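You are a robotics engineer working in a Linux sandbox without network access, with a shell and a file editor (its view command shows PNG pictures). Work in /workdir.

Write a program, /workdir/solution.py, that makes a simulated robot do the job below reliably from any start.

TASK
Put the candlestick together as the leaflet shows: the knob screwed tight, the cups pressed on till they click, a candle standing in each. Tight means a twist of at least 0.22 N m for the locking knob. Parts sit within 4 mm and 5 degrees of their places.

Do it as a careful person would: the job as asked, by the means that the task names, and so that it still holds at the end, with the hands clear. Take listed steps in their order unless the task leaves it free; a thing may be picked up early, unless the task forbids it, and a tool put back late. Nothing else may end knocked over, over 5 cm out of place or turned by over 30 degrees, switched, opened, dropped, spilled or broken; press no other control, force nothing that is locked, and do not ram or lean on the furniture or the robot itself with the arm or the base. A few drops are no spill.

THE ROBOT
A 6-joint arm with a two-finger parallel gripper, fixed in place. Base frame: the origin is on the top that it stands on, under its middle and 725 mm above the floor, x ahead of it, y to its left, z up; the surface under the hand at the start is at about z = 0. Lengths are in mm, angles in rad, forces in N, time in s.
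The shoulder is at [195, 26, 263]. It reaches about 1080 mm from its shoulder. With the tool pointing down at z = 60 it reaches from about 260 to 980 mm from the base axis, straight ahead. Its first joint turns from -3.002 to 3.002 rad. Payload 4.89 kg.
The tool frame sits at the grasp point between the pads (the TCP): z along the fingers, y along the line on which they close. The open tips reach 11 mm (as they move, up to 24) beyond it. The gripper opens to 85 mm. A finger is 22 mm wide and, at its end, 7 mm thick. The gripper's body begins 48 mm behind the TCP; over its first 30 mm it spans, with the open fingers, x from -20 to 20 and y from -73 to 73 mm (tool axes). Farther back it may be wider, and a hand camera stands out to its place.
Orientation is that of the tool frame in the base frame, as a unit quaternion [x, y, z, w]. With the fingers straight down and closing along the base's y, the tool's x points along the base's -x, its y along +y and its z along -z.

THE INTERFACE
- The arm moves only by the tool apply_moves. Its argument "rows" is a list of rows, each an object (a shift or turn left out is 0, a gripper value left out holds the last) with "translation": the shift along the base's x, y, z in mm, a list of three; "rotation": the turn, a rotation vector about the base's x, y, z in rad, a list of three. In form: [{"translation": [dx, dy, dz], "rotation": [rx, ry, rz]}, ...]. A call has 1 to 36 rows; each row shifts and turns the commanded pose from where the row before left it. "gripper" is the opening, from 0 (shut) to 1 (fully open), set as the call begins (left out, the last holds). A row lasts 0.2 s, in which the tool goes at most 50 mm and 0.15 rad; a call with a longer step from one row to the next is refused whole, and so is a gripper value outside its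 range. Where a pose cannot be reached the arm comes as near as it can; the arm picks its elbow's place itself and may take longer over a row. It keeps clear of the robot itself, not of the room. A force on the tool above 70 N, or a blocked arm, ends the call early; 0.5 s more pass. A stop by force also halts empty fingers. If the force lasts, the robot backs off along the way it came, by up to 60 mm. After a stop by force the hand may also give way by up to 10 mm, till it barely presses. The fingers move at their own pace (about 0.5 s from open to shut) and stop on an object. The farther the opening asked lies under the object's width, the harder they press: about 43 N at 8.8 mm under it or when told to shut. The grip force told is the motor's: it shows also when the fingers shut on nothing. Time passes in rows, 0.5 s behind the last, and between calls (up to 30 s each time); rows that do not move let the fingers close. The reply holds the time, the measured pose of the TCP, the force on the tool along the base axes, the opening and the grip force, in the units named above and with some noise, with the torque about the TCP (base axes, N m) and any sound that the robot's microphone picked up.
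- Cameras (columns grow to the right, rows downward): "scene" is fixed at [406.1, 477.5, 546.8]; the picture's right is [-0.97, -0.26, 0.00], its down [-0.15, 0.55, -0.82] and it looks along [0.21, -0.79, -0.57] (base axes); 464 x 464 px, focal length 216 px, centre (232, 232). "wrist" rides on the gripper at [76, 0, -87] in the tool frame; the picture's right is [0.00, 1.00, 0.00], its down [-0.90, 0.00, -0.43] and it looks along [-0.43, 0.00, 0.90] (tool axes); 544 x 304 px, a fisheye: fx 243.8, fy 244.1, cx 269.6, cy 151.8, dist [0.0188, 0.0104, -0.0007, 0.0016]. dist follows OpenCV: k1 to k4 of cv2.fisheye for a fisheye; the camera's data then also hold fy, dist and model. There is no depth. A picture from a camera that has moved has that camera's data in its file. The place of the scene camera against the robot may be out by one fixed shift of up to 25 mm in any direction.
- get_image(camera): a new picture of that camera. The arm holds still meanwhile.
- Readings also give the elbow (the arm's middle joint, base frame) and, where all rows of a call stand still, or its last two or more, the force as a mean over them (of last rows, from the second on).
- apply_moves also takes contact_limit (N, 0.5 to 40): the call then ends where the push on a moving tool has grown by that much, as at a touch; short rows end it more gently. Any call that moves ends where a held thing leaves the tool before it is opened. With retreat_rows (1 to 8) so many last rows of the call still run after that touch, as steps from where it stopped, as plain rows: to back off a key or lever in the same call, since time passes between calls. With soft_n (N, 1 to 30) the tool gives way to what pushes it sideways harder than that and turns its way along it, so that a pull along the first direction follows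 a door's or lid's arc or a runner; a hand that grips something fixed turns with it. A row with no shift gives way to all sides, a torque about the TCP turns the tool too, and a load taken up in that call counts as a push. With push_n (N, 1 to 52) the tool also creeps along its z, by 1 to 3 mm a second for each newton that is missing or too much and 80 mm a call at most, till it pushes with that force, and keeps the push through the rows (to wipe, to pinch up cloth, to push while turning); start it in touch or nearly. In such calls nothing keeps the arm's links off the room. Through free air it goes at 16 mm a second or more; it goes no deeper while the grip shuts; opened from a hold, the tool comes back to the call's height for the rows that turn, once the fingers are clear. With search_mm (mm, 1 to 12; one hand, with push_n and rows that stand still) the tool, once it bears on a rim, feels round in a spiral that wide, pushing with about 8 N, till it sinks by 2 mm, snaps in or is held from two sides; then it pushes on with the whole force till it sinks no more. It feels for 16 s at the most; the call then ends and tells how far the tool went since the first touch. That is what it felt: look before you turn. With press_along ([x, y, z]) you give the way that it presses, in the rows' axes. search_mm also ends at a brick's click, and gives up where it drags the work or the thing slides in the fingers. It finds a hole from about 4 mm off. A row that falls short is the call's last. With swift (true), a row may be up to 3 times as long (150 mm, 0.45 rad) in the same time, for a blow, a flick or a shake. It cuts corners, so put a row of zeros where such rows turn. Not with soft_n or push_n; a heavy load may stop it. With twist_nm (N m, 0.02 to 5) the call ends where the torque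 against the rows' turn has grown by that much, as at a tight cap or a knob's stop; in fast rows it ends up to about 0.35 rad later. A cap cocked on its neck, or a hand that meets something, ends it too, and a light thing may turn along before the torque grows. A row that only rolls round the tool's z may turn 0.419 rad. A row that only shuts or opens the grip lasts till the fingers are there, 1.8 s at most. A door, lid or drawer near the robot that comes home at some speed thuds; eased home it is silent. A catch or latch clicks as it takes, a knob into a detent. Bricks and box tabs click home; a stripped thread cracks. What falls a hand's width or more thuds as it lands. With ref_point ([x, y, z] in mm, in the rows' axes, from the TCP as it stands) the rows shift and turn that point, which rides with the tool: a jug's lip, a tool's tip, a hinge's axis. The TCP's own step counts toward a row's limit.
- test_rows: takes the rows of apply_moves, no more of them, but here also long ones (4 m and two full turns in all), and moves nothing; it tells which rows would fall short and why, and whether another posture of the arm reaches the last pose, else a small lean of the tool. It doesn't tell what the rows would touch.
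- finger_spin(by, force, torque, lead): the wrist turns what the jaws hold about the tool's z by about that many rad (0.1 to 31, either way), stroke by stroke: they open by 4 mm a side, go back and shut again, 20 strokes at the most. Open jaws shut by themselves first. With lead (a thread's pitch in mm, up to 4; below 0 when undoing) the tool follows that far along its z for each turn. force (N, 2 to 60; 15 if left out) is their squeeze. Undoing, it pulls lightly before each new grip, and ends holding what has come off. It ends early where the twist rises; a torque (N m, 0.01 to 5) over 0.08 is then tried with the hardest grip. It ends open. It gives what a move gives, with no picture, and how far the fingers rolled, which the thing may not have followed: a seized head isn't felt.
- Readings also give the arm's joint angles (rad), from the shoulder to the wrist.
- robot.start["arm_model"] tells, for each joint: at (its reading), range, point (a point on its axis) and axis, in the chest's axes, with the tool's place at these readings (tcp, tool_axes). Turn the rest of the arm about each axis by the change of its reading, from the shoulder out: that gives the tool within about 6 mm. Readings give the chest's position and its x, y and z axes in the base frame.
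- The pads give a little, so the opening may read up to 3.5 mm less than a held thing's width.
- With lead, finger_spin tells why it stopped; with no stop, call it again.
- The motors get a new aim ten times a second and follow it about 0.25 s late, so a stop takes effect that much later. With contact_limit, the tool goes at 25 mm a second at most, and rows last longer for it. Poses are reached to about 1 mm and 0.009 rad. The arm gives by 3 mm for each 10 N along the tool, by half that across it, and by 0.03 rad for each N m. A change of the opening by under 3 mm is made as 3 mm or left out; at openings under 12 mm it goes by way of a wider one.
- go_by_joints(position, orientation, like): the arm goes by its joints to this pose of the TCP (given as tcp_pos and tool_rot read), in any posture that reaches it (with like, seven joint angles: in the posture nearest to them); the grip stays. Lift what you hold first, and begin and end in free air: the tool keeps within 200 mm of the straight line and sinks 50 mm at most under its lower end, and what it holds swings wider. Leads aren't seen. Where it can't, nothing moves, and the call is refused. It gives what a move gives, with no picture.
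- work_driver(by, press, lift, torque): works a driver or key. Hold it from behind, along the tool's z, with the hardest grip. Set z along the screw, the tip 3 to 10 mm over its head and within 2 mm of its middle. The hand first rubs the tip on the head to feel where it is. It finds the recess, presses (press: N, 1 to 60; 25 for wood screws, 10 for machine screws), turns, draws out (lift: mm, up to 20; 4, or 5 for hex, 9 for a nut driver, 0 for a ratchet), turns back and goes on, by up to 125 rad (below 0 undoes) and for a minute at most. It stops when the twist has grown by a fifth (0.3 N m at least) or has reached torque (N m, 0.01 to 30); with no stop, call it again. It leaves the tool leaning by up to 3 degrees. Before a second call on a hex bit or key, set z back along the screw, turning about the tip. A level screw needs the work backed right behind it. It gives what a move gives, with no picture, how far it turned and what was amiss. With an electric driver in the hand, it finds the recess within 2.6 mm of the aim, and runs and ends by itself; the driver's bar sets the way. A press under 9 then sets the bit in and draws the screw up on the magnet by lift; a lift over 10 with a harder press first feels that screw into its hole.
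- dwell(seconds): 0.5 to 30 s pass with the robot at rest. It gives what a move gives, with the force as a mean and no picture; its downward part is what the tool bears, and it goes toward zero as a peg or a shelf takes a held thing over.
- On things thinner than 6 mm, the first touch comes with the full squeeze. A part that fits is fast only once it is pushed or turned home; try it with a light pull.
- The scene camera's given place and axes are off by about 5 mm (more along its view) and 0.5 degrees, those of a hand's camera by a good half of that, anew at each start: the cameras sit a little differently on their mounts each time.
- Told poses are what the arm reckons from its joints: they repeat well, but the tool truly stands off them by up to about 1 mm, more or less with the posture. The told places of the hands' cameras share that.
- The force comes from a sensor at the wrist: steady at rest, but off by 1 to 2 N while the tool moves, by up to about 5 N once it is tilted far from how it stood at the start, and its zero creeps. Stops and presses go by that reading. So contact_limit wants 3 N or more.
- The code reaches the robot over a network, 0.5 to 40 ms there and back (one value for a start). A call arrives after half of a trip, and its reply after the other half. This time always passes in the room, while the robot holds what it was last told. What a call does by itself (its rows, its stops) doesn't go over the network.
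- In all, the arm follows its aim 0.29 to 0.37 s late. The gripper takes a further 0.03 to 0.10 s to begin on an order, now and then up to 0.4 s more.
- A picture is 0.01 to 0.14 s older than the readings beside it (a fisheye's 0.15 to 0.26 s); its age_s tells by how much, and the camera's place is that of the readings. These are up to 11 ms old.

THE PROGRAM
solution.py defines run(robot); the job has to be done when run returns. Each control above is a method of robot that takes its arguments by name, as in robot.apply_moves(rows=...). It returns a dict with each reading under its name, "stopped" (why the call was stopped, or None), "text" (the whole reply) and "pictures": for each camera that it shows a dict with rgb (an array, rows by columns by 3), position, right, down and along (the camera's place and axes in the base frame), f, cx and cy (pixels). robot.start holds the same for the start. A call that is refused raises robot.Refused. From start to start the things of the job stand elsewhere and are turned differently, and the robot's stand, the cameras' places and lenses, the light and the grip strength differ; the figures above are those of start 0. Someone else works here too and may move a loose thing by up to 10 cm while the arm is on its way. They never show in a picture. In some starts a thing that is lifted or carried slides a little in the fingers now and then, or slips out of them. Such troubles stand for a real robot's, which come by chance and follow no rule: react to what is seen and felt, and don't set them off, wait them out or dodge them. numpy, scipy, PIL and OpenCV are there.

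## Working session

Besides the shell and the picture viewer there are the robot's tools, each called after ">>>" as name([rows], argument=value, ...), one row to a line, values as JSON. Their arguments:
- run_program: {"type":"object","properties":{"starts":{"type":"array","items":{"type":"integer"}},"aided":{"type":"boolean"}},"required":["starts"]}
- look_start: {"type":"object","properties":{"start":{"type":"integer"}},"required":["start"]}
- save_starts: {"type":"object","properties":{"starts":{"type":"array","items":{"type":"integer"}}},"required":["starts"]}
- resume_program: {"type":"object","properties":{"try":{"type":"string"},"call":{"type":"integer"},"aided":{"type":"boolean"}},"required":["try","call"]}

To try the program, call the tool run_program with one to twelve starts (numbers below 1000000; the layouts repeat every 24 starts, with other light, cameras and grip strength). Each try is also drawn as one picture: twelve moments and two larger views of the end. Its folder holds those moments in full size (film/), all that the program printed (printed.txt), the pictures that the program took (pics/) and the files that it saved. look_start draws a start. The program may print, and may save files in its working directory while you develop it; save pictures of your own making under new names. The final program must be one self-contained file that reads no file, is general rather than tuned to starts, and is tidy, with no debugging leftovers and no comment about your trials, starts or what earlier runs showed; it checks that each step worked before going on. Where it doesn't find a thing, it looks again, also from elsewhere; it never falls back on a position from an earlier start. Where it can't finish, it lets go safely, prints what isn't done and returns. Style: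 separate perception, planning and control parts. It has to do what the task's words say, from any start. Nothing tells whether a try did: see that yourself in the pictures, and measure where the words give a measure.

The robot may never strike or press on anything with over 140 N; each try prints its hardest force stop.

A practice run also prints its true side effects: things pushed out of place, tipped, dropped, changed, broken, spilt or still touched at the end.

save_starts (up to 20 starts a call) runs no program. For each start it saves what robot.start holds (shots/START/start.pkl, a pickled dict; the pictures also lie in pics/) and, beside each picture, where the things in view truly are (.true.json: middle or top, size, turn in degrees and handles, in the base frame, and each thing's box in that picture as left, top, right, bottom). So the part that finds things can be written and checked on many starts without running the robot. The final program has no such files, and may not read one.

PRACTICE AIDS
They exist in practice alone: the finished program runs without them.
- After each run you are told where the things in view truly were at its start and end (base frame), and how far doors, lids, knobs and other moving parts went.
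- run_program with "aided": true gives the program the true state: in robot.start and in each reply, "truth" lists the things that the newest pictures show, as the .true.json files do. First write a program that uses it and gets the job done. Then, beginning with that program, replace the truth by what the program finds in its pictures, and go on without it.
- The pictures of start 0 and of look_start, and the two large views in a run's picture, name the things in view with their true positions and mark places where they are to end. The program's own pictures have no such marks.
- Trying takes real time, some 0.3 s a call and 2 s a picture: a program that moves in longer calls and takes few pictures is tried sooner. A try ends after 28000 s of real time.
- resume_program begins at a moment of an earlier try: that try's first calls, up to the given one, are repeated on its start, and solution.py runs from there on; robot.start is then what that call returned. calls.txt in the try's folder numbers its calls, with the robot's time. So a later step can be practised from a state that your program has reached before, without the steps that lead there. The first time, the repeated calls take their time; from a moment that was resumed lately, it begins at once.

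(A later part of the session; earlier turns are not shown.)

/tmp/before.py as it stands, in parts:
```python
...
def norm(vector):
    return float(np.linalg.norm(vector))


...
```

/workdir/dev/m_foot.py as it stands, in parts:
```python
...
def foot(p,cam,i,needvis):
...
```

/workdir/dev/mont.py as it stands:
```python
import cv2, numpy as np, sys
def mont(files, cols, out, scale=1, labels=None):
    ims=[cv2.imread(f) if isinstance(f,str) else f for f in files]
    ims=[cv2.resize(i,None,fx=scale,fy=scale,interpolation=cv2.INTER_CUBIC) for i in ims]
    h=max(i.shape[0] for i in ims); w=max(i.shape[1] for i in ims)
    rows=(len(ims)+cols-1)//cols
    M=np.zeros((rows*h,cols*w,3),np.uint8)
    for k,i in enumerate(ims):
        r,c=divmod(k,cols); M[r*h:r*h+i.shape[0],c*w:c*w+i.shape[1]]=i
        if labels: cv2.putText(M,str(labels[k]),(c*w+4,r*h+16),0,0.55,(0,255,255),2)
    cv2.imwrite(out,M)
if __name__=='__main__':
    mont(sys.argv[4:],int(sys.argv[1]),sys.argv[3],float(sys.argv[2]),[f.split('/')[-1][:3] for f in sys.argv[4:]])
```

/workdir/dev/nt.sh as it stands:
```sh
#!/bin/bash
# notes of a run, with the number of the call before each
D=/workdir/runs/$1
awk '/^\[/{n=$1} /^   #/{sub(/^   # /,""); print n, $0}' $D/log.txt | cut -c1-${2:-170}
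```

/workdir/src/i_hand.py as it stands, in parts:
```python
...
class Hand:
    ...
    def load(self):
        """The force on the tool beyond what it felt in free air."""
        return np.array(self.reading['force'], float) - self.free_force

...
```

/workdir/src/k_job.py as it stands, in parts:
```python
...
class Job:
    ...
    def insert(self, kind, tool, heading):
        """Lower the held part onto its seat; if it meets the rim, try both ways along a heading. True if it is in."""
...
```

>>> run_program(starts=[1012,1013,1014,1015,1016,1017,1018,1019,1020,1021,1022,1023])

```text
start 1012: the program ran to its end; ended at 688 s after 372 calls; force stops 0; side effects: none; picture: runs/042_start1012/film.png
truly, at the start (base frame, mm): candlestick foot middle [290.0, -300.0, 57.0], turned -165.0 degrees; candlestick arm middle [374.0, -16.0, 40.0], turned -18.0 degrees; taper candle middle [353.0, -458.0, 54.0], turned -90.0 degrees; candlestick arm middle [361.0, -55.0, 40.0], turned -18.0 degrees; taper candle middle [353.0, -508.0, 54.0], turned -90.0 degrees; candlestick arm middle [348.0, -95.0, 40.0], turned -18.0 degrees; taper candle middle [353.0, -558.0, 54.0], turned -90.0 degrees; candlestick arm middle [335.0, -135.0, 40.0], turned -18.0 degrees; taper candle middle [353.0, -608.0, 54.0], turned -90.0 degrees; candle cup middle [305.0, -480.0, 20.0], turned -90.0 degrees; candle cup middle [426.0, -664.0, 18.0], turned 67.0 degrees; candle cup middle [87.0, -360.0, 18.0], turned -96.0 degrees; candle cup middle [197.0, -726.0, 18.0], turned 78.0 degrees; locking knob middle [129.0, -449.0, 20.0], turned 153.0 degrees; candle holder middle [353.0, -533.0, 14.0], turned -90.0 degrees; cup holder middle [237.0, -592.0, 12.0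], turned -88.0 degrees
truly, at the end (base frame, mm): candlestick foot middle [290.0, -301.0, 57.0], turned -165.0 degrees; candlestick arm middle [273.0, -238.0, 85.0], turned 106.0 degrees; taper candle middle [396.0, -273.0, 165.0], turned -74.0 degrees; candlestick arm middle [228.0, -318.0, 86.0], turned -164.0 degrees; taper candle middle [318.0, -406.0, 166.0], turned -89.0 degrees; candlestick arm middle [353.0, -285.0, 85.0], turned 15.0 degrees; taper candle middle [185.0, -330.0, 166.0], turned -104.0 degrees; candlestick arm middle [307.0, -363.0, 86.0], turned -75.0 degrees; taper candle middle [261.0, -196.0, 165.0], turned -148.0 degrees; candle cup middle [396.0, -273.0, 120.0], turned 34.0 degrees; candle cup middle [185.0, -330.0, 120.0], turned -8.0 degrees; candle cup middle [318.0, -406.0, 120.0], turned -82.0 degrees; candle cup middle [261.0, -195.0, 120.0], turned 111.0 degrees; locking knob middle [290.0, -301.0, 122.0], turned -167.0 degrees; leaflet middle [567.0, -374.0, 133.0], turned -90.0 degrees; candle holder middle [353.0, -533.0, 14.0], turned -90.0 degrees
The candlestick is put together: the knob took 0.42 N m, 4 cups clicked.

start 1013: the program ran to its end; ended at 605 s after 320 calls; force stops 0; side effects: none; picture: runs/042_start1013/film.png
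truly, at the start (base frame, mm): candlestick foot middle [292.0, -449.0, 57.0], turned 4.0 degrees; candlestick arm middle [300.0, -131.0, 40.0], turned -6.0 degrees; taper candle middle [379.0, -581.0, 54.0], turned -92.0 degrees; candlestick arm middle [295.0, -173.0, 40.0], turned -6.0 degrees; taper candle middle [377.0, -631.0, 54.0], turned -92.0 degrees; candlestick arm middle [291.0, -214.0, 40.0], turned -6.0 degrees; taper candle middle [376.0, -681.0, 54.0], turned -92.0 degrees; candlestick arm middle [287.0, -256.0, 40.0], turned -6.0 degrees; taper candle middle [375.0, -731.0, 54.0], turned -92.0 degrees; candle cup middle [272.0, -765.0, 18.0], turned 21.0 degrees; candle cup middle [98.0, -570.0, 18.0], turned 159.0 degrees; candle cup middle [118.0, -468.0, 18.0], turned 109.0 degrees; candle cup middle [188.0, -821.0, 17.0], turned 64.0 degrees; locking knob middle [330.0, -5.0, 20.0], turned 84.0 degrees
truly, at the end (base frame, mm): candlestick foot middle [292.0, -449.0, 57.0], turned 4.0 degrees; candlestick arm middle [288.0, -385.0, 85.0], turned 94.0 degrees; taper candle middle [401.0, -442.0, 165.0], turned -88.0 degrees; candlestick arm middle [227.0, -454.0, 86.0], turned -176.0 degrees; taper candle middle [300.0, -558.0, 165.0], turned -103.0 degrees; candlestick arm middle [296.0, -514.0, 85.0], turned -85.0 degrees; taper candle middle [284.0, -340.0, 165.0], turned -88.0 degrees; candlestick arm middle [356.0, -445.0, 85.0], turned 4.0 degrees; taper candle middle [183.0, -457.0, 166.0], turned -102.0 degrees; candle cup middle [300.0, -558.0, 120.0], turned 55.0 degrees; candle cup middle [285.0, -340.0, 120.0], turned 163.0 degrees; candle cup middle [401.0, -442.0, 120.0], turned 128.0 degrees; candle cup middle [183.0, -457.0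, 120.0], turned 53.0 degrees; locking knob middle [292.0, -449.0, 122.0], turned 66.0 degrees; leaflet middle [495.0, -327.0, 133.0], turned -90.0 degrees; candle holder middle [377.0, -656.0, 14.0], turned -92.0 degrees
The candlestick is put together: the knob took 0.33 N m, 4 cups clicked.

start 1014: the program ran to its end; ended at 599 s after 312 calls; force stops 0; side effects: none; picture: runs/042_start1014/film.png
truly, at the start (base frame, mm): candlestick foot middle [599.0, 138.0, 57.0], turned 34.0 degrees; candlestick arm middle [759.0, 376.0, 40.0], turned -12.0 degrees; taper candle middle [479.0, -63.0, 54.0], turned -147.0 degrees; candlestick arm middle [750.0, 335.0, 40.0], turned -12.0 degrees; taper candle middle [437.0, -90.0, 54.0], turned -147.0 degrees; candlestick arm middle [741.0, 294.0, 40.0], turned -12.0 degrees; taper candle middle [395.0, -117.0, 54.0], turned -147.0 degrees; candlestick arm middle [732.0, 253.0, 40.0], turned -12.0 degrees; taper candle middle [353.0, -144.0, 54.0], turned -147.0 degrees; candle cup middle [317.0, 71.0, 18.0], turned 27.0 degrees; candle cup middle [236.0, -143.0, 18.0], turned 104.0 degrees; candle cup middle [430.0, 117.0, 18.0], turned 43.0 degrees; candle cup middle [432.0, -240.0, 18.0], turned 20.0 degrees; locking knob middle [477.0, 236.0, 20.0], turned 166.0 degrees; leaflet middle [729.0, -86.0, 133.0], turned -124.0 degrees; cup holder middle [328.0, -4.0, 12.0], turned -147.0 degrees
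truly, at the end (base frame, mm): candlestick foot middle [599.0, 138.0, 57.0], turned 34.0 degrees; candlestick arm middle [563.0, 192.0, 86.0], turned 124.0 degrees; taper candle middle [659.0, 47.0, 165.0], turned -129.0 degrees; candlestick arm middle [545.0, 102.0, 85.0], turned -146.0 degrees; taper candle middle [538.0, 228.0, 166.0], turned -98.0 degrees; candlestick arm middle [653.0, 173.0, 85.0], turned 33.0 degrees; taper candle middle [508.0, 77.0, 165.0], turned -114.0 degrees; candlestick arm middle [634.0, 84.0, 85.0], turned -56.0 degrees; taper candle middle [690.0, 198.0, 165.0], turned -99.0 degrees; candle cup middle [659.0, 47.0, 120.0], turned -100.0 degrees; candle cup middle [508.0, 77.0, 120.0], turned 18.0 degrees; candle cup middle [690.0, 198.0, 120.0], turned 17.0 degrees; candle cup middle [538.0, 229.0, 120.0], turned 129.0 degrees; locking knob middle [599.0, 138.0, 122.0], turned -121.0 degrees; leaflet middle [729.0, -86.0, 133.0], turned -124.0 degrees; candle holder middle [416.0, -104.0, 14.0], turned -147.0 degrees
Setback: the grip on the knob is 20 mm wide.
The candlestick is put together: the knob took 0.38 N m, 4 cups clicked.

start 1015: the program ran to its end; ended at 529 s after 275 calls; force stops 0; side effects: none; picture: runs/042_start1015/film.png
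truly, at the start (base frame, mm): candlestick foot middle [327.0, -365.0, 57.0], turned -126.0 degrees; candlestick arm middle [361.0, -89.0, 40.0], turned -16.0 degrees; taper candle middle [402.0, -549.0, 54.0], turned -89.0 degrees; candlestick arm middle [350.0, -130.0, 40.0], turned -16.0 degrees; taper candle middle [403.0, -599.0, 54.0], turned -89.0 degrees; candlestick arm middle [339.0, -170.0, 40.0], turned -16.0 degrees; taper candle middle [404.0, -649.0, 54.0], turned -89.0 degrees; candlestick arm middle [327.0, -211.0, 40.0], turned -16.0 degrees; taper candle middle [404.0, -699.0, 54.0], turned -89.0 degrees; candle cup middle [107.0, -605.0, 18.0], turned -88.0 degrees; candle cup middle [89.0, -348.0, 18.0], turned -89.0 degrees; candle cup middle [184.0, -758.0, 18.0], turned -23.0 degrees; candle cup middle [370.0, -764.0, 18.0], turned 83.0 degrees; locking knob middle [155.0, -391.0, 20.0], turned 66.0 degrees
truly, at the end (base frame, mm): candlestick foot middle [328.0, -365.0, 57.0], turned -126.0 degrees; candlestick arm middle [275.0, -327.0, 86.0], turned 145.0 degrees; taper candle middle [392.0, -276.0, 165.0], turned -80.0 degrees; candlestick arm middle [290.0, -418.0, 86.0], turned -125.0 degrees; taper candle middle [417.0, -429.0, 165.0], turned -79.0 degrees; candlestick arm middle [365.0, -313.0, 85.0], turned 54.0 degrees; taper candle middle [265.0, -454.0, 166.0], turned -94.0 degrees; candlestick arm middle [380.0, -403.0, 85.0], turned -36.0 degrees; taper candle middle [239.0, -301.0, 166.0], turned -95.0 degrees; candle cup middle [392.0, -276.0, 120.0], turned -79.0 degrees; candle cup middle [416.0, -429.0, 120.0], turned -79.0 degrees; candle cup middle [239.0, -301.0, 120.0], turned -104.0 degrees; candle cup middle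 [265.0, -454.0, 120.0], turned 3.0 degrees; locking knob middle [328.0, -365.0, 122.0], turned -106.0 degrees; leaflet middle [572.0, -339.0, 133.0], turned -89.0 degrees; cup holder middle [215.0, -610.0, 12.0], turned -90.0 degrees
The candlestick is put together: the knob took 0.37 N m, 4 cups clicked.

start 1016: the program ran to its end; ended at 535 s after 285 calls; force stops 0; side effects: none; picture: runs/042_start1016/film.png
truly, at the start (base frame, mm): candlestick foot middle [606.0, -289.0, 57.0], turned -91.0 degrees; candlestick arm middle [859.0, -292.0, 40.0], turned -116.0 degrees; taper candle middle [433.0, -393.0, 54.0], turned 163.0 degrees; candlestick arm middle [821.0, -274.0, 40.0], turned -116.0 degrees; taper candle middle [385.0, -379.0, 54.0], turned 163.0 degrees; candlestick arm middle [783.0, -256.0, 40.0], turned -116.0 degrees; taper candle middle [337.0, -364.0, 54.0], turned 163.0 degrees; candlestick arm middle [745.0, -238.0, 40.0], turned -116.0 degrees; taper candle middle [289.0, -349.0, 54.0], turned 163.0 degrees; candle cup middle [460.0, -181.0, 18.0], turned -150.0 degrees; candle cup middle [138.0, -258.0, 18.0], turned 72.0 degrees; candle cup middle [540.0, -410.0, 18.0], turned 61.0 degrees; candle cup middle [536.0, -156.0, 18.0], turned -73.0 degrees; locking knob middle [449.0, -97.0, 20.0], turned -125.0 degrees; cup holder middle [290.0, -215.0, 12.0], turned 180.0 degrees
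truly, at the end (base frame, mm): candlestick foot middle [606.0, -288.0, 57.0], turned -91.0 degrees; candlestick arm middle [608.0, -223.0, 86.0], turned 89.0 degrees; taper candle middle [609.0, -180.0, 166.0], turned -168.0 degrees; candlestick arm middle [671.0, -290.0, 85.0], turned -1.0 degrees; taper candle middle [717.0, -290.0, 165.0], turned -168.0 degrees; candlestick arm middle [542.0, -288.0, 86.0], turned 180.0 degrees; taper candle middle [498.0, -287.0, 166.0], turned 178.0 degrees; candlestick arm middle [605.0, -353.0, 85.0], turned -90.0 degrees; taper candle middle [605.0, -397.0, 165.0], turned -168.0 degrees; candle cup middle [605.0, -397.0, 120.0], turned 165.0 degrees; candle cup middle [497.0, -288.0, 120.0], turned 42.0 degrees; candle cup middle [716.0, -290.0, 120.0], turned 75.0 degrees; candle cup middle [609.0, -179.0, 120.0], turned -73.0 degrees; locking knob middle [607.0, -288.0, 122.0], turned -160.0 degrees; leaflet middle [602.0, -565.0, 133.0], turned 180.0 degrees; candle holder middle [361.0, -371.0, 14.0], turned 163.0 degrees
The candlestick is put together: the knob took 0.41 N m, 4 cups clicked.

start 1017: the program ran to its end; ended at 572 s after 297 calls; force stops 0; side effects: none; picture: runs/042_start1017/film.png
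truly, at the start (base frame, mm): candlestick foot middle [525.0, -45.0, 57.0], turned -178.0 degrees; candlestick arm middle [882.0, -329.0, 40.0], turned -125.0 degrees; taper candle middle [417.0, -347.0, 54.0], turned 174.0 degrees; candlestick arm middle [848.0, -305.0, 40.0], turned -125.0 degrees; taper candle middle [367.0, -342.0, 54.0], turned 174.0 degrees; candlestick arm middle [814.0, -280.0, 40.0], turned -125.0 degrees; taper candle middle [317.0, -337.0, 54.0], turned 174.0 degrees; candlestick arm middle [779.0, -256.0, 40.0], turned -125.0 degrees; taper candle middle [267.0, -332.0, 54.0], turned 174.0 degrees; candle cup middle [650.0, -321.0, 18.0], turned -100.0 degrees; candle cup middle [219.0, -139.0, 18.0], turned 68.0 degrees; candle cup middle [119.0, -298.0, 18.0], turned -77.0 degrees; candle cup middle [196.0, -440.0, 18.0], turned -111.0 degrees; locking knob middle [569.0, -295.0, 20.0], turned -156.0 degrees
truly, at the end (base frame, mm): candlestick foot middle [525.0, -45.0, 57.0], turned -178.0 degrees; candlestick arm middle [589.0, -43.0, 85.0], turned 2.0 degrees; taper candle middle [521.0, 64.0, 166.0], turned -149.0 degrees; candlestick arm middle [522.0, 20.0, 86.0], turned 92.0 degrees; taper candle middle [635.0, -42.0, 165.0], turned -138.0 degrees; candlestick arm middle [460.0, -48.0, 86.0], turned -177.0 degrees; taper candle middle [529.0, -155.0, 165.0], turned -153.0 degrees; candlestick arm middle [527.0, -110.0, 85.0], turned -87.0 degrees; taper candle middle [415.0, -51.0, 166.0], turned -138.0 degrees; candle cup middle [634.0, -42.0, 120.0], turned -128.0 degrees; candle cup middle [520.0, 64.0, 120.0], turned 116.0 degrees; candle cup middle [529.0, -154.0, 120.0], turned -44.0 degrees; candle cup middle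 [416.0, -51.0, 120.0], turned -138.0 degrees; locking knob middle [525.0, -45.0, 122.0], turned -169.0 degrees; cup holder middle [290.0, -215.0, 12.0], turned 180.0 degrees; candle holder middle [342.0, -340.0, 14.0], turned 174.0 degrees
The candlestick is put together: the knob took 0.37 N m, 4 cups clicked.

start 1018: the program ran to its end; ended at 695 s after 346 calls; force stops 0; side effects: none; picture: runs/042_start1018/film.png
truly, at the start (base frame, mm): candlestick foot middle [310.0, -170.0, 57.0], turned -165.0 degrees; candlestick arm middle [348.0, 214.0, 40.0], turned 33.0 degrees; taper candle middle [675.0, -129.0, 54.0], turned -48.0 degrees; candlestick arm middle [371.0, 178.0, 40.0], turned 33.0 degrees; taper candle middle [709.0, -166.0, 54.0], turned -48.0 degrees; candlestick arm middle [394.0, 143.0, 40.0], turned 33.0 degrees; taper candle middle [742.0, -204.0, 54.0], turned -48.0 degrees; candlestick arm middle [416.0, 108.0, 40.0], turned 33.0 degrees; taper candle middle [776.0, -241.0, 54.0], turned -48.0 degrees; candle cup middle [719.0, -358.0, 19.0], turned 95.0 degrees; candle cup middle [624.0, -211.0, 17.0], turned -53.0 degrees; candle cup middle [557.0, -163.0, 18.0], turned 18.0 degrees; candle cup middle [751.0, -83.0, 18.0], turned -1.0 degrees; locking knob middle [253.0, 245.0, 20.0], turned -78.0 degrees; leaflet middle [640.0, 212.0, 133.0], turned -45.0 degrees; arm holder middle [382.0, 161.0, 11.0], turned -57.0 degrees
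truly, at the end (base frame, mm): candlestick foot middle [310.0, -170.0, 57.0], turned -165.0 degrees; candlestick arm middle [295.0, -108.0, 86.0], turned 104.0 degrees; taper candle middle [417.0, -142.0, 165.0], turned -63.0 degrees; candlestick arm middle [248.0, -187.0, 85.0], turned -164.0 degrees; taper candle middle [340.0, -275.0, 166.0], turned -93.0 degrees; candlestick arm middle [327.0, -233.0, 86.0], turned -74.0 degrees; taper candle middle [205.0, -200.0, 165.0], turned -109.0 degrees; candlestick arm middle [373.0, -154.0, 85.0], turned 15.0 degrees; taper candle middle [285.0, -64.0, 165.0], turned 13.0 degrees; candle cup middle [284.0, -64.0, 120.0], turned -16.0 degrees; candle cup middle [416.0, -142.0, 120.0], turned 53.0 degrees; candle cup middle [339.0, -275.0, 120.0], turned -26.0 degrees; candle cup middle [205.0, -200.0, 120.0], turned -89.0 degrees; locking knob middle [310.0, -170.0, 122.0], turned 167.0 degrees
Setback: the grip on the cup is 15 mm wide.
The candlestick is put together: the knob took 0.40 N m, 4 cups clicked.

start 1019: the program ran to its end; ended at 624 s after 321 calls; force stops 0; side effects: none; picture: runs/042_start1019/film.png
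truly, at the start (base frame, mm): candlestick foot middle [550.0, -272.0, 57.0], turned -179.0 degrees; candlestick arm middle [811.0, -241.0, 40.0], turned -114.0 degrees; taper candle middle [429.0, -302.0, 54.0], turned -170.0 degrees; candlestick arm middle [773.0, -224.0, 40.0], turned -114.0 degrees; taper candle middle [380.0, -310.0, 54.0], turned -170.0 degrees; candlestick arm middle [734.0, -207.0, 40.0], turned -114.0 degrees; taper candle middle [331.0, -319.0, 54.0], turned -170.0 degrees; candlestick arm middle [696.0, -191.0, 40.0], turned -114.0 degrees; taper candle middle [282.0, -328.0, 54.0], turned -170.0 degrees; candle cup middle [335.0, -105.0, 18.0], turned 79.0 degrees; candle cup middle [578.0, -386.0, 18.0], turned 0.0 degrees; candle cup middle [535.0, -155.0, 18.0], turned 128.0 degrees; candle cup middle [242.0, -414.0, 18.0], turned 0.0 degrees; locking knob middle [462.0, -42.0, 20.0], turned -14.0 degrees; candle holder middle [356.0, -315.0, 14.0], turned -170.0 degrees; cup holder middle [290.0, -215.0, 12.0], turned 180.0 degrees
truly, at the end (base frame, mm): candlestick foot middle [550.0, -271.0, 57.0], turned -179.0 degrees; candlestick arm middle [549.0, -207.0, 86.0], turned 91.0 degrees; taper candle middle [660.0, -272.0, 165.0], turned -154.0 degrees; candlestick arm middle [615.0, -271.0, 85.0], turned 0.0 degrees; taper candle middle [548.0, -163.0, 166.0], turned -139.0 degrees; candlestick arm middle [486.0, -274.0, 86.0], turned -178.0 degrees; taper candle middle [442.0, -276.0, 166.0], turned -152.0 degrees; candlestick arm middle [552.0, -336.0, 85.0], turned -88.0 degrees; taper candle middle [553.0, -382.0, 165.0], turned -139.0 degrees; candle cup middle [548.0, -162.0, 120.0], turned 141.0 degrees; candle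 cup middle [553.0, -381.0, 119.0], turned -14.0 degrees; candle cup middle [660.0, -271.0, 120.0], turned 98.0 degrees; candle cup middle [441.0, -275.0, 120.0], turned -131.0 degrees; locking knob middle [550.0, -271.0, 122.0], turned -46.0 degrees; leaflet middle [617.0, -537.0, 133.0], turned -179.0 degrees; candle holder middle [356.0, -315.0, 14.0], turned -170.0 degrees
The candlestick is put together: the knob took 0.38 N m, 4 cups clicked.

start 1020: the program ran to its end; ended at 570 s after 291 calls; force stops 0; side effects: none; picture: runs/042_start1020/film.png
truly, at the start (base frame, mm): candlestick foot middle [197.0, -582.0, 57.0], turned 67.0 degrees; candlestick arm middle [212.0, -873.0, 40.0], turned 166.0 degrees; taper candle middle [170.0, -372.0, 54.0], turned 82.0 degrees; candlestick arm middle [222.0, -832.0, 40.0], turned 166.0 degrees; taper candle middle [177.0, -323.0, 54.0], turned 82.0 degrees; candlestick arm middle [232.0, -791.0, 40.0], turned 166.0 degrees; taper candle middle [184.0, -273.0, 54.0], turned 82.0 degrees; candlestick arm middle [242.0, -750.0, 40.0], turned 166.0 degrees; taper candle middle [191.0, -224.0, 54.0], turned 82.0 degrees; candle cup middle [366.0, -264.0, 18.0], turned 2.0 degrees; candle cup middle [82.0, -242.0, 18.0], turned 120.0 degrees; candle cup middle [188.0, -135.0, 18.0], turned 171.0 degrees; candle cup middle [346.0, -387.0, 18.0], turned -90.0 degrees; locking knob middle [351.0, -464.0, 20.0], turned 73.0 degrees; leaflet middle [-18.0, -661.0, 133.0], turned 89.0 degrees; cup holder middle [286.0, -306.0, 12.0], turned 97.0 degrees
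truly, at the end (base frame, mm): candlestick foot middle [197.0, -582.0, 57.0], turned 67.0 degrees; candlestick arm middle [224.0, -523.0, 86.0], turned 65.0 degrees; taper candle middle [98.0, -538.0, 165.0], turned 74.0 degrees; candlestick arm middle [257.0, -607.0, 86.0], turned -23.0 degrees; taper candle middle [243.0, -482.0, 165.0], turned 90.0 degrees; candlestick arm middle [172.0, -641.0, 85.0], turned -112.0 degrees; taper candle middle [298.0, -624.0, 166.0], turned 90.0 degrees; candlestick arm middle [138.0, -556.0, 86.0], turned 157.0 degrees; taper candle middle [155.0, -682.0, 165.0], turned 74.0 degrees; candle cup middle [298.0, -624.0, 120.0], turned -50.0 degrees; candle cup middle [155.0, -682.0, 120.0], turned 127.0 degrees; candle cup middle [97.0, -538.0, 120.0], turned 44.0 degrees; candle cup middle [242.0, -482.0, 120.0], turned -98.0 degrees; locking knob middle [197.0, -581.0, 122.0], turned 86.0 degrees; leaflet middle [-18.0, -661.0, 133.0], turned 89.0 degrees; arm holder middle [227.0, -811.0, 11.0], turned 76.0 degrees
The candlestick is put together: the knob took 0.36 N m, 4 cups clicked.

start 1021: the program ran to its end; ended at 578 s after 315 calls; force stops 0; side effects: none; picture: runs/042_start1021/film.png
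truly, at the start (base frame, mm): candlestick foot middle [533.0, -2.0, 57.0], turned -56.0 degrees; candlestick arm middle [276.0, 201.0, 40.0], turned 19.0 degrees; taper candle middle [681.0, -180.0, 54.0], turned -20.0 degrees; candlestick arm middle [290.0, 161.0, 40.0], turned 19.0 degrees; taper candle middle [728.0, -197.0, 54.0], turned -20.0 degrees; candlestick arm middle [304.0, 121.0, 40.0], turned 19.0 degrees; taper candle middle [775.0, -214.0, 54.0], turned -20.0 degrees; candlestick arm middle [317.0, 81.0, 40.0], turned 19.0 degrees; taper candle middle [822.0, -232.0, 54.0], turned -20.0 degrees; candle cup middle [606.0, -336.0, 18.0], turned -52.0 degrees; candle cup middle [411.0, -192.0, 18.0], turned 155.0 degrees; candle cup middle [486.0, -218.0, 18.0], turned -100.0 degrees; candle cup middle [579.0, -149.0, 18.0], turned 92.0 degrees; locking knob middle [456.0, 199.0, 20.0], turned -121.0 degrees; arm holder middle [296.0, 141.0, 11.0], turned -71.0 degrees; wax jug middle [351.0, 564.0, 60.0], turned 115.0 degrees
truly, at the end (base frame, mm): candlestick foot middle [533.0, -2.0, 57.0], turned -56.0 degrees; candlestick arm middle [480.0, -39.0, 86.0], turned -145.0 degrees; taper candle middle [594.0, -94.0, 165.0], turned -16.0 degrees; candlestick arm middle [497.0, 51.0, 86.0], turned 124.0 degrees; taper candle middle [625.0, 57.0, 165.0], turned -10.0 degrees; candlestick arm middle [569.0, -56.0, 85.0], turned -56.0 degrees; taper candle middle [472.0, 87.0, 166.0], turned -1.0 degrees; candlestick arm middle [587.0, 33.0, 86.0], turned 33.0 degrees; taper candle middle [444.0, -64.0, 166.0], turned -17.0 degrees; candle cup middle [471.0, 88.0, 120.0], turned 55.0 degrees; candle cup middle [594.0, -93.0, 120.0], turned 129.0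 degrees; candle cup middle [443.0, -64.0, 120.0], turned -126.0 degrees; candle cup middle [625.0, 57.0, 120.0], turned 95.0 degrees; locking knob middle [533.0, -2.0, 122.0], turned -14.0 degrees; leaflet middle [737.0, 139.0, 133.0], turned -44.0 degrees; arm holder middle [297.0, 139.0, 11.0], turned -71.0 degrees
Setback: the cup slipped out of the fingers.
The candlestick is put together: the knob took 0.35 N m, 4 cups clicked.

start 1022: the program ran to its end; ended at 539 s after 281 calls; force stops 0; side effects: none; picture: runs/042_start1022/film.png
truly, at the start (base frame, mm): candlestick foot middle [151.0, -425.0, 57.0], turned -81.0 degrees; candlestick arm middle [354.0, -139.0, 40.0], turned -11.0 degrees; taper candle middle [363.0, -505.0, 54.0], turned -104.0 degrees; candlestick arm middle [345.0, -180.0, 40.0], turned -11.0 degrees; taper candle middle [351.0, -554.0, 54.0], turned -104.0 degrees; candlestick arm middle [337.0, -221.0, 40.0], turned -11.0 degrees; taper candle middle [339.0, -602.0, 54.0], turned -104.0 degrees; candlestick arm middle [329.0, -262.0, 40.0], turned -11.0 degrees; taper candle middle [327.0, -651.0, 54.0], turned -104.0 degrees; candle cup middle [248.0, -820.0, 18.0], turned -9.0 degrees; candle cup middle [132.0, -705.0, 18.0], turned 72.0 degrees; candle cup middle [196.0, -549.0, 32.0], turned -101.0 degrees; candle cup middle [182.0, -818.0, 18.0], turned 32.0 degrees; locking knob middle [204.0, -298.0, 20.0], turned 102.0 degrees; leaflet middle [563.0, -506.0, 133.0], turned -91.0 degrees; arm holder middle [341.0, -201.0, 11.0], turned -101.0 degrees
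truly, at the end (base frame, mm): candlestick foot middle [151.0, -425.0, 57.0], turned -81.0 degrees; candlestick arm middle [141.0, -361.0, 86.0], turned 99.0 degrees; taper candle middle [168.0, -533.0, 165.0], turned -125.0 degrees; candlestick arm middle [87.0, -435.0, 85.0], turned -171.0 degrees; taper candle middle [259.0, -409.0, 165.0], turned -109.0 degrees; candlestick arm middle [161.0, -489.0, 86.0], turned -81.0 degrees; taper candle middle [134.0, -317.0, 166.0], turned -124.0 degrees; candlestick arm middle [215.0, -416.0, 85.0], turned 8.0 degrees; taper candle middle [43.0, -442.0, 165.0], turned -139.0 degrees; candle cup middle [43.0, -442.0, 120.0], turned 90.0 degrees; candle cup middle [259.0, -409.0, 120.0], turned 51.0 degrees; candle cup middle [168.0, -533.0, 120.0], turned -91.0 degrees; candle cup middle [133.0, -317.0, 120.0], turned 133.0 degrees; locking knob middle [151.0, -425.0, 122.0], turned -138.0 degrees; cup holder middle [213.0, -656.0, 12.0], turned -87.0 degrees; candle holder middle [345.0, -578.0, 14.0], turned -104.0 degrees
The candlestick is put together: the knob took 0.32 N m, 4 cups clicked.

start 1023: the program ran to its end; ended at 583 s after 328 calls; force stops 0; side effects: none; picture: runs/042_start1023/film.png
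truly, at the start (base frame, mm): candlestick foot middle [554.0, -349.0, 57.0], turned -9.0 degrees; candlestick arm middle [849.0, -327.0, 40.0], turned -110.0 degrees; taper candle middle [258.0, -350.0, 54.0], turned 178.0 degrees; candlestick arm middle [810.0, -312.0, 40.0], turned -110.0 degrees; taper candle middle [208.0, -348.0, 54.0], turned 178.0 degrees; candlestick arm middle [770.0, -298.0, 40.0], turned -110.0 degrees; taper candle middle [158.0, -346.0, 54.0], turned 178.0 degrees; candlestick arm middle [731.0, -283.0, 40.0], turned -110.0 degrees; taper candle middle [108.0, -344.0, 54.0], turned 178.0 degrees; candle cup middle [420.0, -193.0, 18.0], turned -80.0 degrees; candle cup middle [92.0, -450.0, 18.0], turned -45.0 degrees; candle cup middle [253.0, -188.0, 18.0], turned -62.0 degrees; candle cup middle [382.0, -351.0, 18.0], turned -43.0 degrees; locking knob middle [536.0, -182.0, 20.0], turned -163.0 degrees; candle holder middle [183.0, -347.0, 14.0], turned 178.0 degrees; cup holder middle [240.0, -265.0, 12.0], turned 180.0 degrees
truly, at the end (base frame, mm): candlestick foot middle [554.0, -349.0, 57.0], turned -9.0 degrees; candlestick arm middle [565.0, -286.0, 86.0], turned 81.0 degrees; taper candle middle [661.0, -368.0, 165.0], turned -147.0 degrees; candlestick arm middle [617.0, -360.0, 86.0], turned -9.0 degrees; taper candle middle [572.0, -242.0, 165.0], turned -130.0 degrees; candlestick arm middle [490.0, -339.0, 86.0], turned 171.0 degrees; taper candle middle [446.0, -332.0, 166.0], turned -145.0 degrees; candlestick arm middle [543.0, -413.0, 86.0], turned -99.0 degrees; taper candle middle [536.0, -457.0, 165.0], turned -131.0 degrees; candle cup middle [536.0, -457.0, 120.0], turned -119.0 degrees; candle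 cup middle [661.0, -368.0, 120.0], turned 85.0 degrees; candle cup middle [572.0, -242.0, 120.0], turned -44.0 degrees; candle cup middle [446.0, -332.0, 120.0], turned -52.0 degrees; locking knob middle [554.0, -349.0, 122.0], turned 163.0 degrees; leaflet middle [380.0, -610.0, 133.0], turned -176.0 degrees; cup holder middle [240.0, -265.0, 12.0], turned 180.0 degrees
The candlestick is put together: the knob took 0.37 N m, 4 cups clicked.
```

```bash
cd /workdir; python3 - <<'EOF'
import numpy as np
# foot(x,y,yaw), arms(x,y,yaw), cups, candles, knob : the true end places as told
R={
1012:((290,-301,-165),[(273,-238,106),(228,-318,-164),(353,-285,15),(307,-363,-75)],[(396,-273),(185,-330),(318,-406),(261,-195)],[(396,-273),(318,-406),(185,-330),(261,-196)],(290,-301)),
1013:((292,-449,4),[(288,-385,94),(227,-454,-176),(296,-514,-85),(356,-445,4)],[(300,-558),(285,-340),(401,-442),(183,-457)],[(401,-442),(300,-558),(284,-340),(183,-457)],(292,-449)),
1014:((599,138,34),[(563,192,124),(545,102,-146),(653,173,33),(634,84,-56)],[(659,47),(508,77),(690,198),(538,229)],[(659,47),(538,228),(508,77),(690,198)],(599,138)),
1015:((328,-365,-126),[(275,-327,145),(290,-418,-125),(365,-313,54),(380,-403,-36)],[(392,-276),(416,-429),(239,-301),(265,-454)],[(392,-276),(417,-429),(265,-454),(239,-301)],(328,-365)),
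1016:((606,-288,-91),[(608,-223,89),(671,-290,-1),(542,-288,180),(605,-353,-90)],[(605,-397),(497,-288),(716,-290),(609,-179)],[(609,-180),(717,-290),(498,-287),(605,-397)],(607,-288)),
1017:((525,-45,-178),[(589,-43,2),(522,20,92),(460,-48,-177),(527,-110,-87)],[(634,-42),(520,64),(529,-154),(416,-51)],[(521,64),(635,-42),(529,-155),(415,-51)],(525,-45)),
1018:((310,-170,-165),[(295,-108,104),(248,-187,-164),(327,-233,-74),(373,-154,15)],[(284,-64),(416,-142),(339,-275),(205,-200)],[(417,-142),(340,-275),(205,-200),(285,-64)],(310,-170)),
1019:((550,-271,-179),[(549,-207,91),(615,-271,0),(486,-274,-178),(552,-336,-88)],[(548,-162),(553,-381),(660,-271),(441,-275)],[(660,-272),(548,-163),(442,-276),(553,-382)],(550,-271)),
1020:((197,-582,67),[(224,-523,65),(257,-607,-23),(172,-641,-112),(138,-556,157)],[(298,-624),(155,-682),(97,-538),(242,-482)],[(98,-538),(243,-482),(298,-624),(155,-682)],(197,-581)),
1021:((533,-2,-56),[(480,-39,-145),(497,51,124),(569,-56,-56),(587,33,33)],[(471,88),(594,-93),(443,-64),(625,57)],[(594,-94),(625,57),(472,87),(444,-64)],(533,-2)),
1022:((151,-425,-81),[(141,-361,99),(87,-435,-171),(161,-489,-81),(215,-416,8)],[(43,-442),(259,-409),(168,-533),(133,-317)],[(168,-533),(259,-409),(134,-317),(43,-442)],(151,-425)),
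1023:((554,-349,-9),[(565,-286,81),(617,-360,-9),(490,-339,171),(543,-413,-99)],[(536,-457),(661,-368),(572,-242),(446,-332)],[(661,-368),(572,-242),(446,-332),(536,-457)],(554,-349))}
for s,(f,A,U,C,K) in R.items():
    a=np.radians(f[2]+90*np.arange(4)); d=np.c_[np.cos(a),np.sin(a)]; c=np.array(f[:2])
    off=lambda P,r:max(np.linalg.norm(np.array(P)[:,:2]-p,axis=1).min() for p in c+r*d)
    print(s,'arm %.1f mm %d deg, cup %.1f, candle %.1f, knob %.1f'%(off(A,65),max(abs((x[2]-f[2]+45)%90-45) for x in A),off(U,110),off(C,110),np.linalg.norm(c-K)))
EOF
for s in 1014 1018 1021; do echo == $s; cat runs/042_start$s/printed.txt; done
python3 dev/mont.py 6 0.62 view/a.png $(for s in 1012 1013 1014 1015 1016 1017 1018 1019 1020 1021 1022 1023; do ls runs/042_start$s/pics/*wrist.png | tail -2 | head -1; done) >/dev/null; python3 - <<'EOF'
import sys,glob; sys.path.insert(0,'/workdir/dev')
from mont import mont
S=range(1012,1024)
mont([sorted(glob.glob(f'/workdir/runs/042_start{s}/pics/*wrist.png'))[-2] for s in S],3,'/workdir/view/a.png',0.85,list(S))
EOF
```

```text
1012 arm 0.9 mm 1 deg, cup 1.4, candle 1.4, knob 0.0
1013 arm 1.0 mm 1 deg, cup 1.0, candle 1.0, knob 0.0
1014 arm 1.4 mm 1 deg, cup 1.5, candle 1.5, knob 0.0
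1015 arm 1.3 mm 1 deg, cup 1.7, candle 1.7, knob 0.0
1016 arm 1.5 mm 1 deg, cup 2.2, candle 2.3, knob 1.0
1017 arm 1.0 mm 1 deg, cup 2.4, candle 2.2, knob 0.0
1018 arm 2.0 mm 1 deg, cup 2.5, candle 3.5, knob 0.0
1019 arm 2.1 mm 1 deg, cup 2.3, candle 3.7, knob 0.0
1020 arm 1.8 mm 2 deg, cup 2.4, candle 3.3, knob 1.0
1021 arm 1.4 mm 1 deg, cup 2.6, candle 2.6, knob 0.0
1022 arm 1.2 mm 1 deg, cup 1.4, candle 1.4, knob 0.0
1023 arm 1.5 mm 0 deg, cup 2.4, candle 2.4, knob 0.0
== 1014
Setback: the grip on the knob is 20 mm wide.
The candlestick is put together: the knob took 0.38 N m, 4 cups clicked.
== 1018
Setback: the grip on the cup is 15 mm wide.
The candlestick is put together: the knob took 0.40 N m, 4 cups clicked.
== 1021
Setback: the cup slipped out of the fingers.
The candlestick is put together: the knob took 0.35 N m, 4 cups clicked.
```

View /workdir/view/a.png

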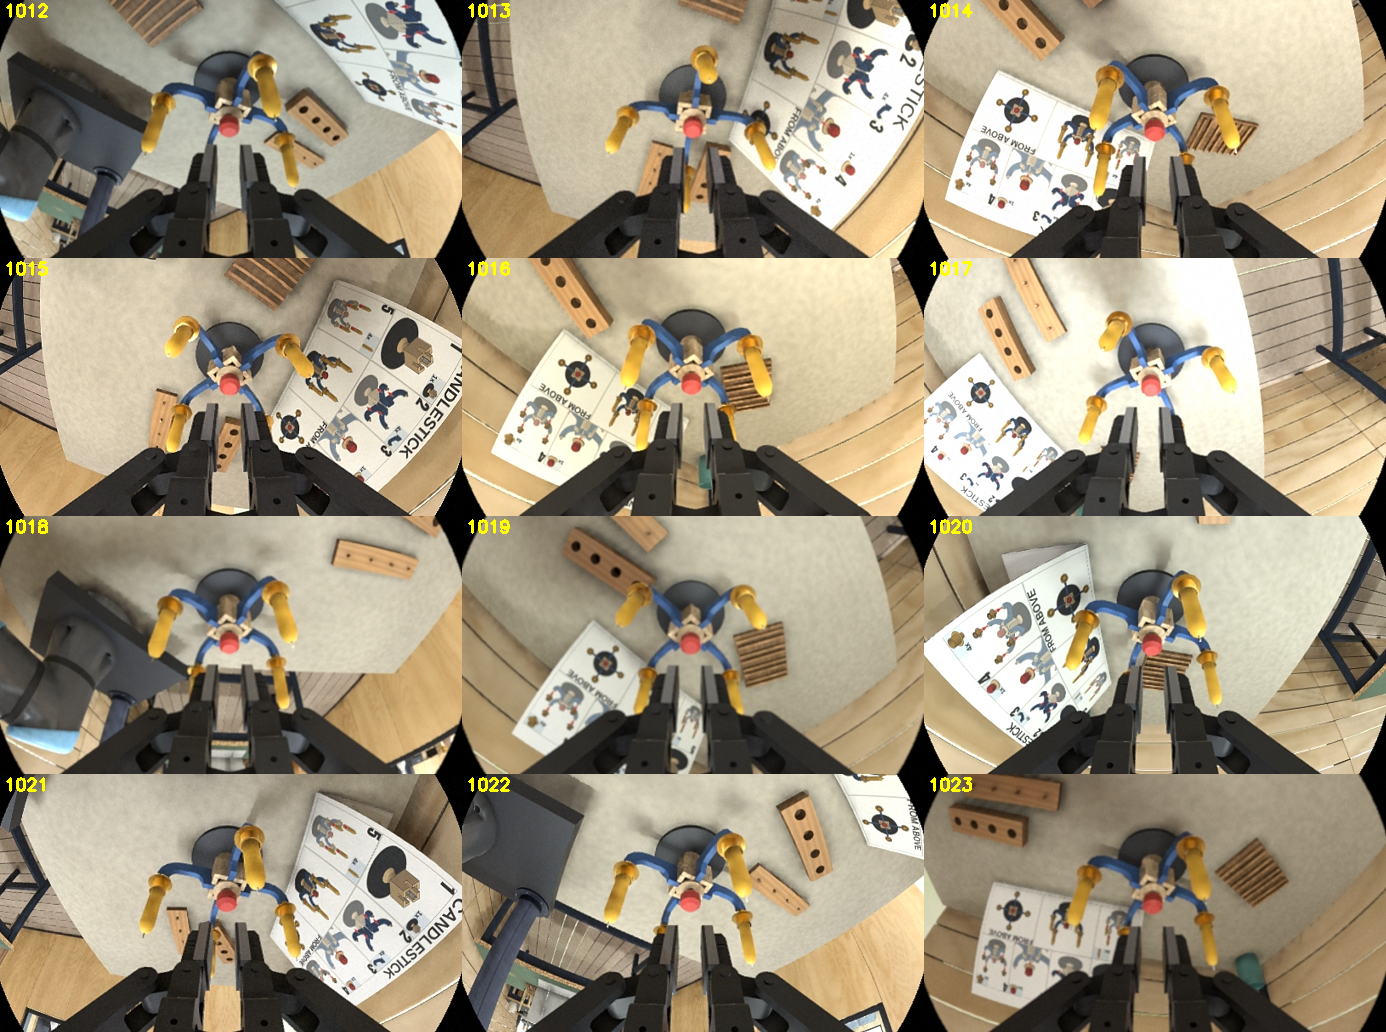

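```bash
cd /workdir; python3 -c "
import json;d=json.load(open('shots/0/pics/000_scene.true.json'));print({k:v for k,v in d.items() if k!='things'});[print(t) for t in d['things'][:3]]"; ls runs/042_start1019/pics | head -24 | tr '\n' ' '; cat runs/042_start1019/pics/$(ls runs/042_start1019/pics | grep wrist.json | tail -1); ls -d runs/*/ | wc -l; cat start0/pics/000_scene.json | head -30
```

```text
{'time_s': 0.0}
{'name': 'candlestick foot', 'centre': [384.0, -146.0, 57.0], 'size': [144.0, 144.0, 115.0], 'yaw': 83.0, 'tilt': 0, 'foot_top_z': [0.0, 115.0], 'box': [266, 233, 306, 275]}
{'name': 'candlestick arm', 'centre': [282.0, 136.0, 40.0], 'size': [109.0, 10.0, 56.0], 'yaw': 55.0, 'tilt': 0, 'foot_top_z': [12.0, 68.0], 'box': [308, 313, 336, 347]}
{'name': 'taper candle', 'centre': [624.0, -105.0, 54.0], 'size': [20.0, 20.0, 96.0], 'yaw': -22.0, 'tilt': 0, 'foot_top_z': [6.0, 102.0], 'box': [217, 233, 223, 253]}
000_scene.json 000_scene.png 000_wrist.json 000_wrist.png 004_wrist.json 004_wrist.png 008_wrist.json 008_wrist.png 012_wrist.json 012_wrist.png 015_wrist.json 015_wrist.png 019_wrist.json 019_wrist.png 023_wrist.json 023_wrist.png 026_wrist.json 026_wrist.png 029_wrist.json 029_wrist.png 033_wrist.json 033_wrist.png 041_wrist.json 041_wrist.png {"position": [583.7, -238.2, 456.1], "right": [0.7152, -0.6989, -0.0035], "down": [-0.6912, -0.7081, 0.1445], "along": [-0.1034, -0.1008, -0.9895], "f": 243.8, "cx": 269.6, "cy": 151.8, "fy": 244.1, "dist": [0.0188, 0.0104, -0.0007, 0.0016], "model": "fisheye", "age_s": 0.204}166
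{"position": [406.1, 477.5, 546.8], "right": [-0.9653, -0.261, 0.0], "down": [-0.1498, 0.554, -0.8189], "along": [0.2137, -0.7906, -0.5739], "f": 216.3, "cx": 232.0, "cy": 232.0, "age_s": 0.014}
```

```bash
cd /workdir; dev/nt.sh 039_start408 170 | grep -v twist | cut -c1-130 | sed -n 8,90p
```

```text
[40] spot candle ((0.39 (620.00 -103.00 54.00) True) (0.34 (713.00 -139.00 54.00) True) (0.32 (760.00 -157.00 54.00) True) (0.31 (
[40] spot knob ((0.74 (475.00 -272.00 19.00) True))
[40] spot cup ((0.59 (563.00 -305.00 18.00) True) (0.59 (615.00 -363.00 18.00) True) (0.50 (616.00 -0.00 18.00) True) (0.49 (787.0
[43] pick arm (45 70.50 20 0 0 10.00) 13 0.86 [2.0 -0.0 -1.2] [383.8 64.0 40.8]
[44] at grip [0.4 -0.4 0.2]
[49] held arm 0.93 [0.5 -0.1 -0.5] [0.0 0.2 -0.1]
[49] carrier 3 0.96 [-0.1 0.4 0.0] [0.0 -0.0 0.1]
[51] insert arm 0.78 [-0.0 -0.3] [-0.6 0.1 1.6]
[54] confirm arm 3 0.77 [-2.7 -0.2 1.7] 2.02
[57] pick arm (45 70.50 20 0 0 10.00) 16 0.87 [2.8 -1.1 -0.2] [348.5 89.0 39.9]
[58] at grip [0.3 -0.2 -0.4]
[63] held arm 0.85 [0.0 -0.2 -0.4] [0.2 -0.0 -0.1]
[63] carrier 0 0.93 [0.1 -0.6 0.0] [0.0 -0.0 0.0]
[65] insert arm 0.50 [0.2 -0.7] [0.2 -0.3 0.2]
[68] confirm arm 0 0.80 [-0.9 0.0 0.6] 0.88
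[71] pick arm (55 70.50 20 -10 0 10.00) 29 0.87 [3.1 -1.9 -0.0] [313.9 113.6 40.1]
[72] at grip [0.4 -0.1 0.1]
[77] held arm 0.88 [-0.5 -0.5 1.3] [-0.1 0.0 -0.1]
[77] carrier 2 0.95 [0.6 0.7 0.0] [0.0 -0.0 0.1]
[79] insert arm -0.47 [-0.3 -0.6] [-0.7 -1.0 1.3]
[82] confirm arm 2 0.74 [-0.5 0.3 -0.0] 0.36
[85] pick arm (28 81.50 5 -30 270 35.00) 80 0.87 [1.8 0.1 -0.8] [280.7 136.0 40.7]
[86] at grip [0.2 -0.7 -1.2]
[91] held arm 0.71 [0.7 0.4 0.9] [-0.2 2.9 0.0]
[93] put down arm 0.00 [-0.0 -0.7 0.4]
[98] pick arm (45 70.50 20 10 0 10.00) 30 0.83 [2.0 -2.0 -0.3] [340.0 -340.0 28.0]
[99] at grip [0.4 -0.3 0.5]
[105] held arm 0.82 [0.6 0.0 -0.5] [-0.1 0.2 -0.3]
[105] carrier 1 0.92 [-0.1 -0.8 -0.0] [0.0 -0.0 -0.3]
[107] insert arm 0.94 [0.1 -0.3] [-0.1 0.2 0.2]
[110] confirm arm 1 0.77 [-3.5 -0.3 2.1] 2.18
[113] pick knob (0 13.50 11 0 None 32.30) 10 0.75 [-1.0 -0.2 0.2] [474.8 -272.4 19.0]
[114] at grip [0.3 0.0 -0.3]
[119] held knob 0.56 [-0.2 -0.1 0.1] [0.1 0.0 0.0]
[119] carrier 0 0.94 [-0.5 0.5 0.0] [0.0 -0.0 0.1]
[121] insert knob 8.17 [-0.2 -0.1] [-0.6 0.4 1.1]
[174] knob 0.47 True
[179] pick cup (0 17.40 10 0 None 26.90) 2 0.79 [0.2 -2.5 0.1] [562.5 -305.0 17.6]
[180] at grip [-0.8 0.1 -0.3]
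[185] held cup 0.73 [-0.1 -0.2 -0.4] [0.0 -0.2 -0.0]
[185] carrier 3 0.80 [0.3 -0.9 -1.6] [-0.1 -0.8 -0.6]
[187] insert cup 1.41 [0.5 -0.6] [-0.5 -0.3 2.6]
[193] pick cup (0 17.40 10 0 None 26.90) 2 0.86 [2.5 -2.1 -0.1] [615.8 -0.1 17.7]
[194] at grip [-0.2 0.1 -0.9]
[199] held cup 0.80 [0.4 0.1 -0.3] [0.0 -0.1 0.0]
[199] carrier 2 0.83 [0.0 -1.1 -0.8] [-0.0 -0.5 -0.5]
[201] insert cup 1.13 [0.7 -0.6] [0.0 0.1 2.6]
[207] pick cup (0 17.40 10 -10 None 26.90) 13 0.84 [-1.2 -2.0 0.2] [615.1 -363.4 17.6]
[208] at grip [0.6 -0.8 0.2]
[213] held cup 0.70 [1.2 -0.0 -1.1] [-0.0 -0.0 -0.0]
[213] carrier 0 0.78 [-1.0 -1.2 0.3] [-0.4 0.1 -0.5]
[215] insert cup 2.38 [0.5 -0.4] [-0.4 -0.2 1.9]
[221] pick cup (0 17.40 10 -20 None 26.90) 37 0.90 [-0.0 -2.4 0.5] [786.8 -323.3 17.1]
[222] at grip [-0.9 0.1 -0.5]
[225] no way 0 True
[228] held cup 0.50 [0.9 -0.2 -0.4] [0.0 -0.1 0.0]
[228] carrier 1 0.52 [-0.2 -1.4 -0.2] [-0.0 -0.2 -0.4]
[238] no way 0 True
[244] foot [335.0 -120.0 0.0] 0.82 [335.8 -116.4 0.1] [-1.2 1.7 -0.7]
[245] no way 0 True
[248] held cup 0.55 [0.2 0.0 -0.2] [0.0 -0.1 0.0]
[248] carrier 1 0.38 [-1.0 -0.9 0.1] [-0.2 0.0 -0.8]
[250] insert cup 10.76 [0.1 -0.6] [-1.1 0.4 -0.1]
[251] pushed 1.36 [-0.7 -1.1] [-3.6 -1.1 -1.3]
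[259] pick candle (0 42.50 20 0 None 19.80) 0 0.93 [3.9 -1.9 -0.0] [620.2 -103.0 54.1]
[260] at grip [-0.3 -0.2 -0.3]
[265] held candle 0.85 [0.0 -0.1 0.3] [0.1 0.0 0.0]
[265] carrier 3 0.82 [-0.6 -1.5 -0.1] [-0.6 -0.3 -0.0]
[267] insert candle -1.38 [0.5 -0.9] [-0.4 0.4 2.4]
[270] confirm candle 3 0.79 [-0.3 -0.4 -0.3] 0.87
[273] pick candle (0 42.50 20 0 None 19.80) 3 0.91 [4.0 -2.6 -0.1] [666.3 -121.2 54.2]
[274] at grip [0.9 0.6 0.2]
[279] held candle 0.83 [-0.1 -0.0 0.8] [0.2 -0.1 0.0]
[279] carrier 2 0.80 [-0.1 0.3 -0.1] [0.1 -0.4 -0.0]
[281] insert candle -1.60 [-0.3 -1.1] [-0.3 0.1 3.1]
[284] confirm candle 2 0.82 [-0.2 -1.0 -0.3] 0.36
[287] pick candle (0 42.50 20 -20 None 19.80) 16 0.78 [3.9 -3.6 -0.2] [713.3 -139.2 54.3]
[288] at grip [-0.5 -0.9 0.5]
[293] held candle 0.64 [0.2 -0.1 1.1] [0.0 0.3 0.0]
[293] carrier 0 0.82 [-1.0 -3.2 0.1] [0.2 -0.4 -0.0]
[295] insert candle -1.98 [0.7 -0.2] [0.2 1.1 2.2]
[298] confirm candle 0 0.72 [-1.0 0.6 -0.0] 1.13
[301] pick candle (0 42.50 20 -40 None 19.80) 24 0.86 [2.9 -4.0 -0.1] [760.5 -157.3 54.1]
```

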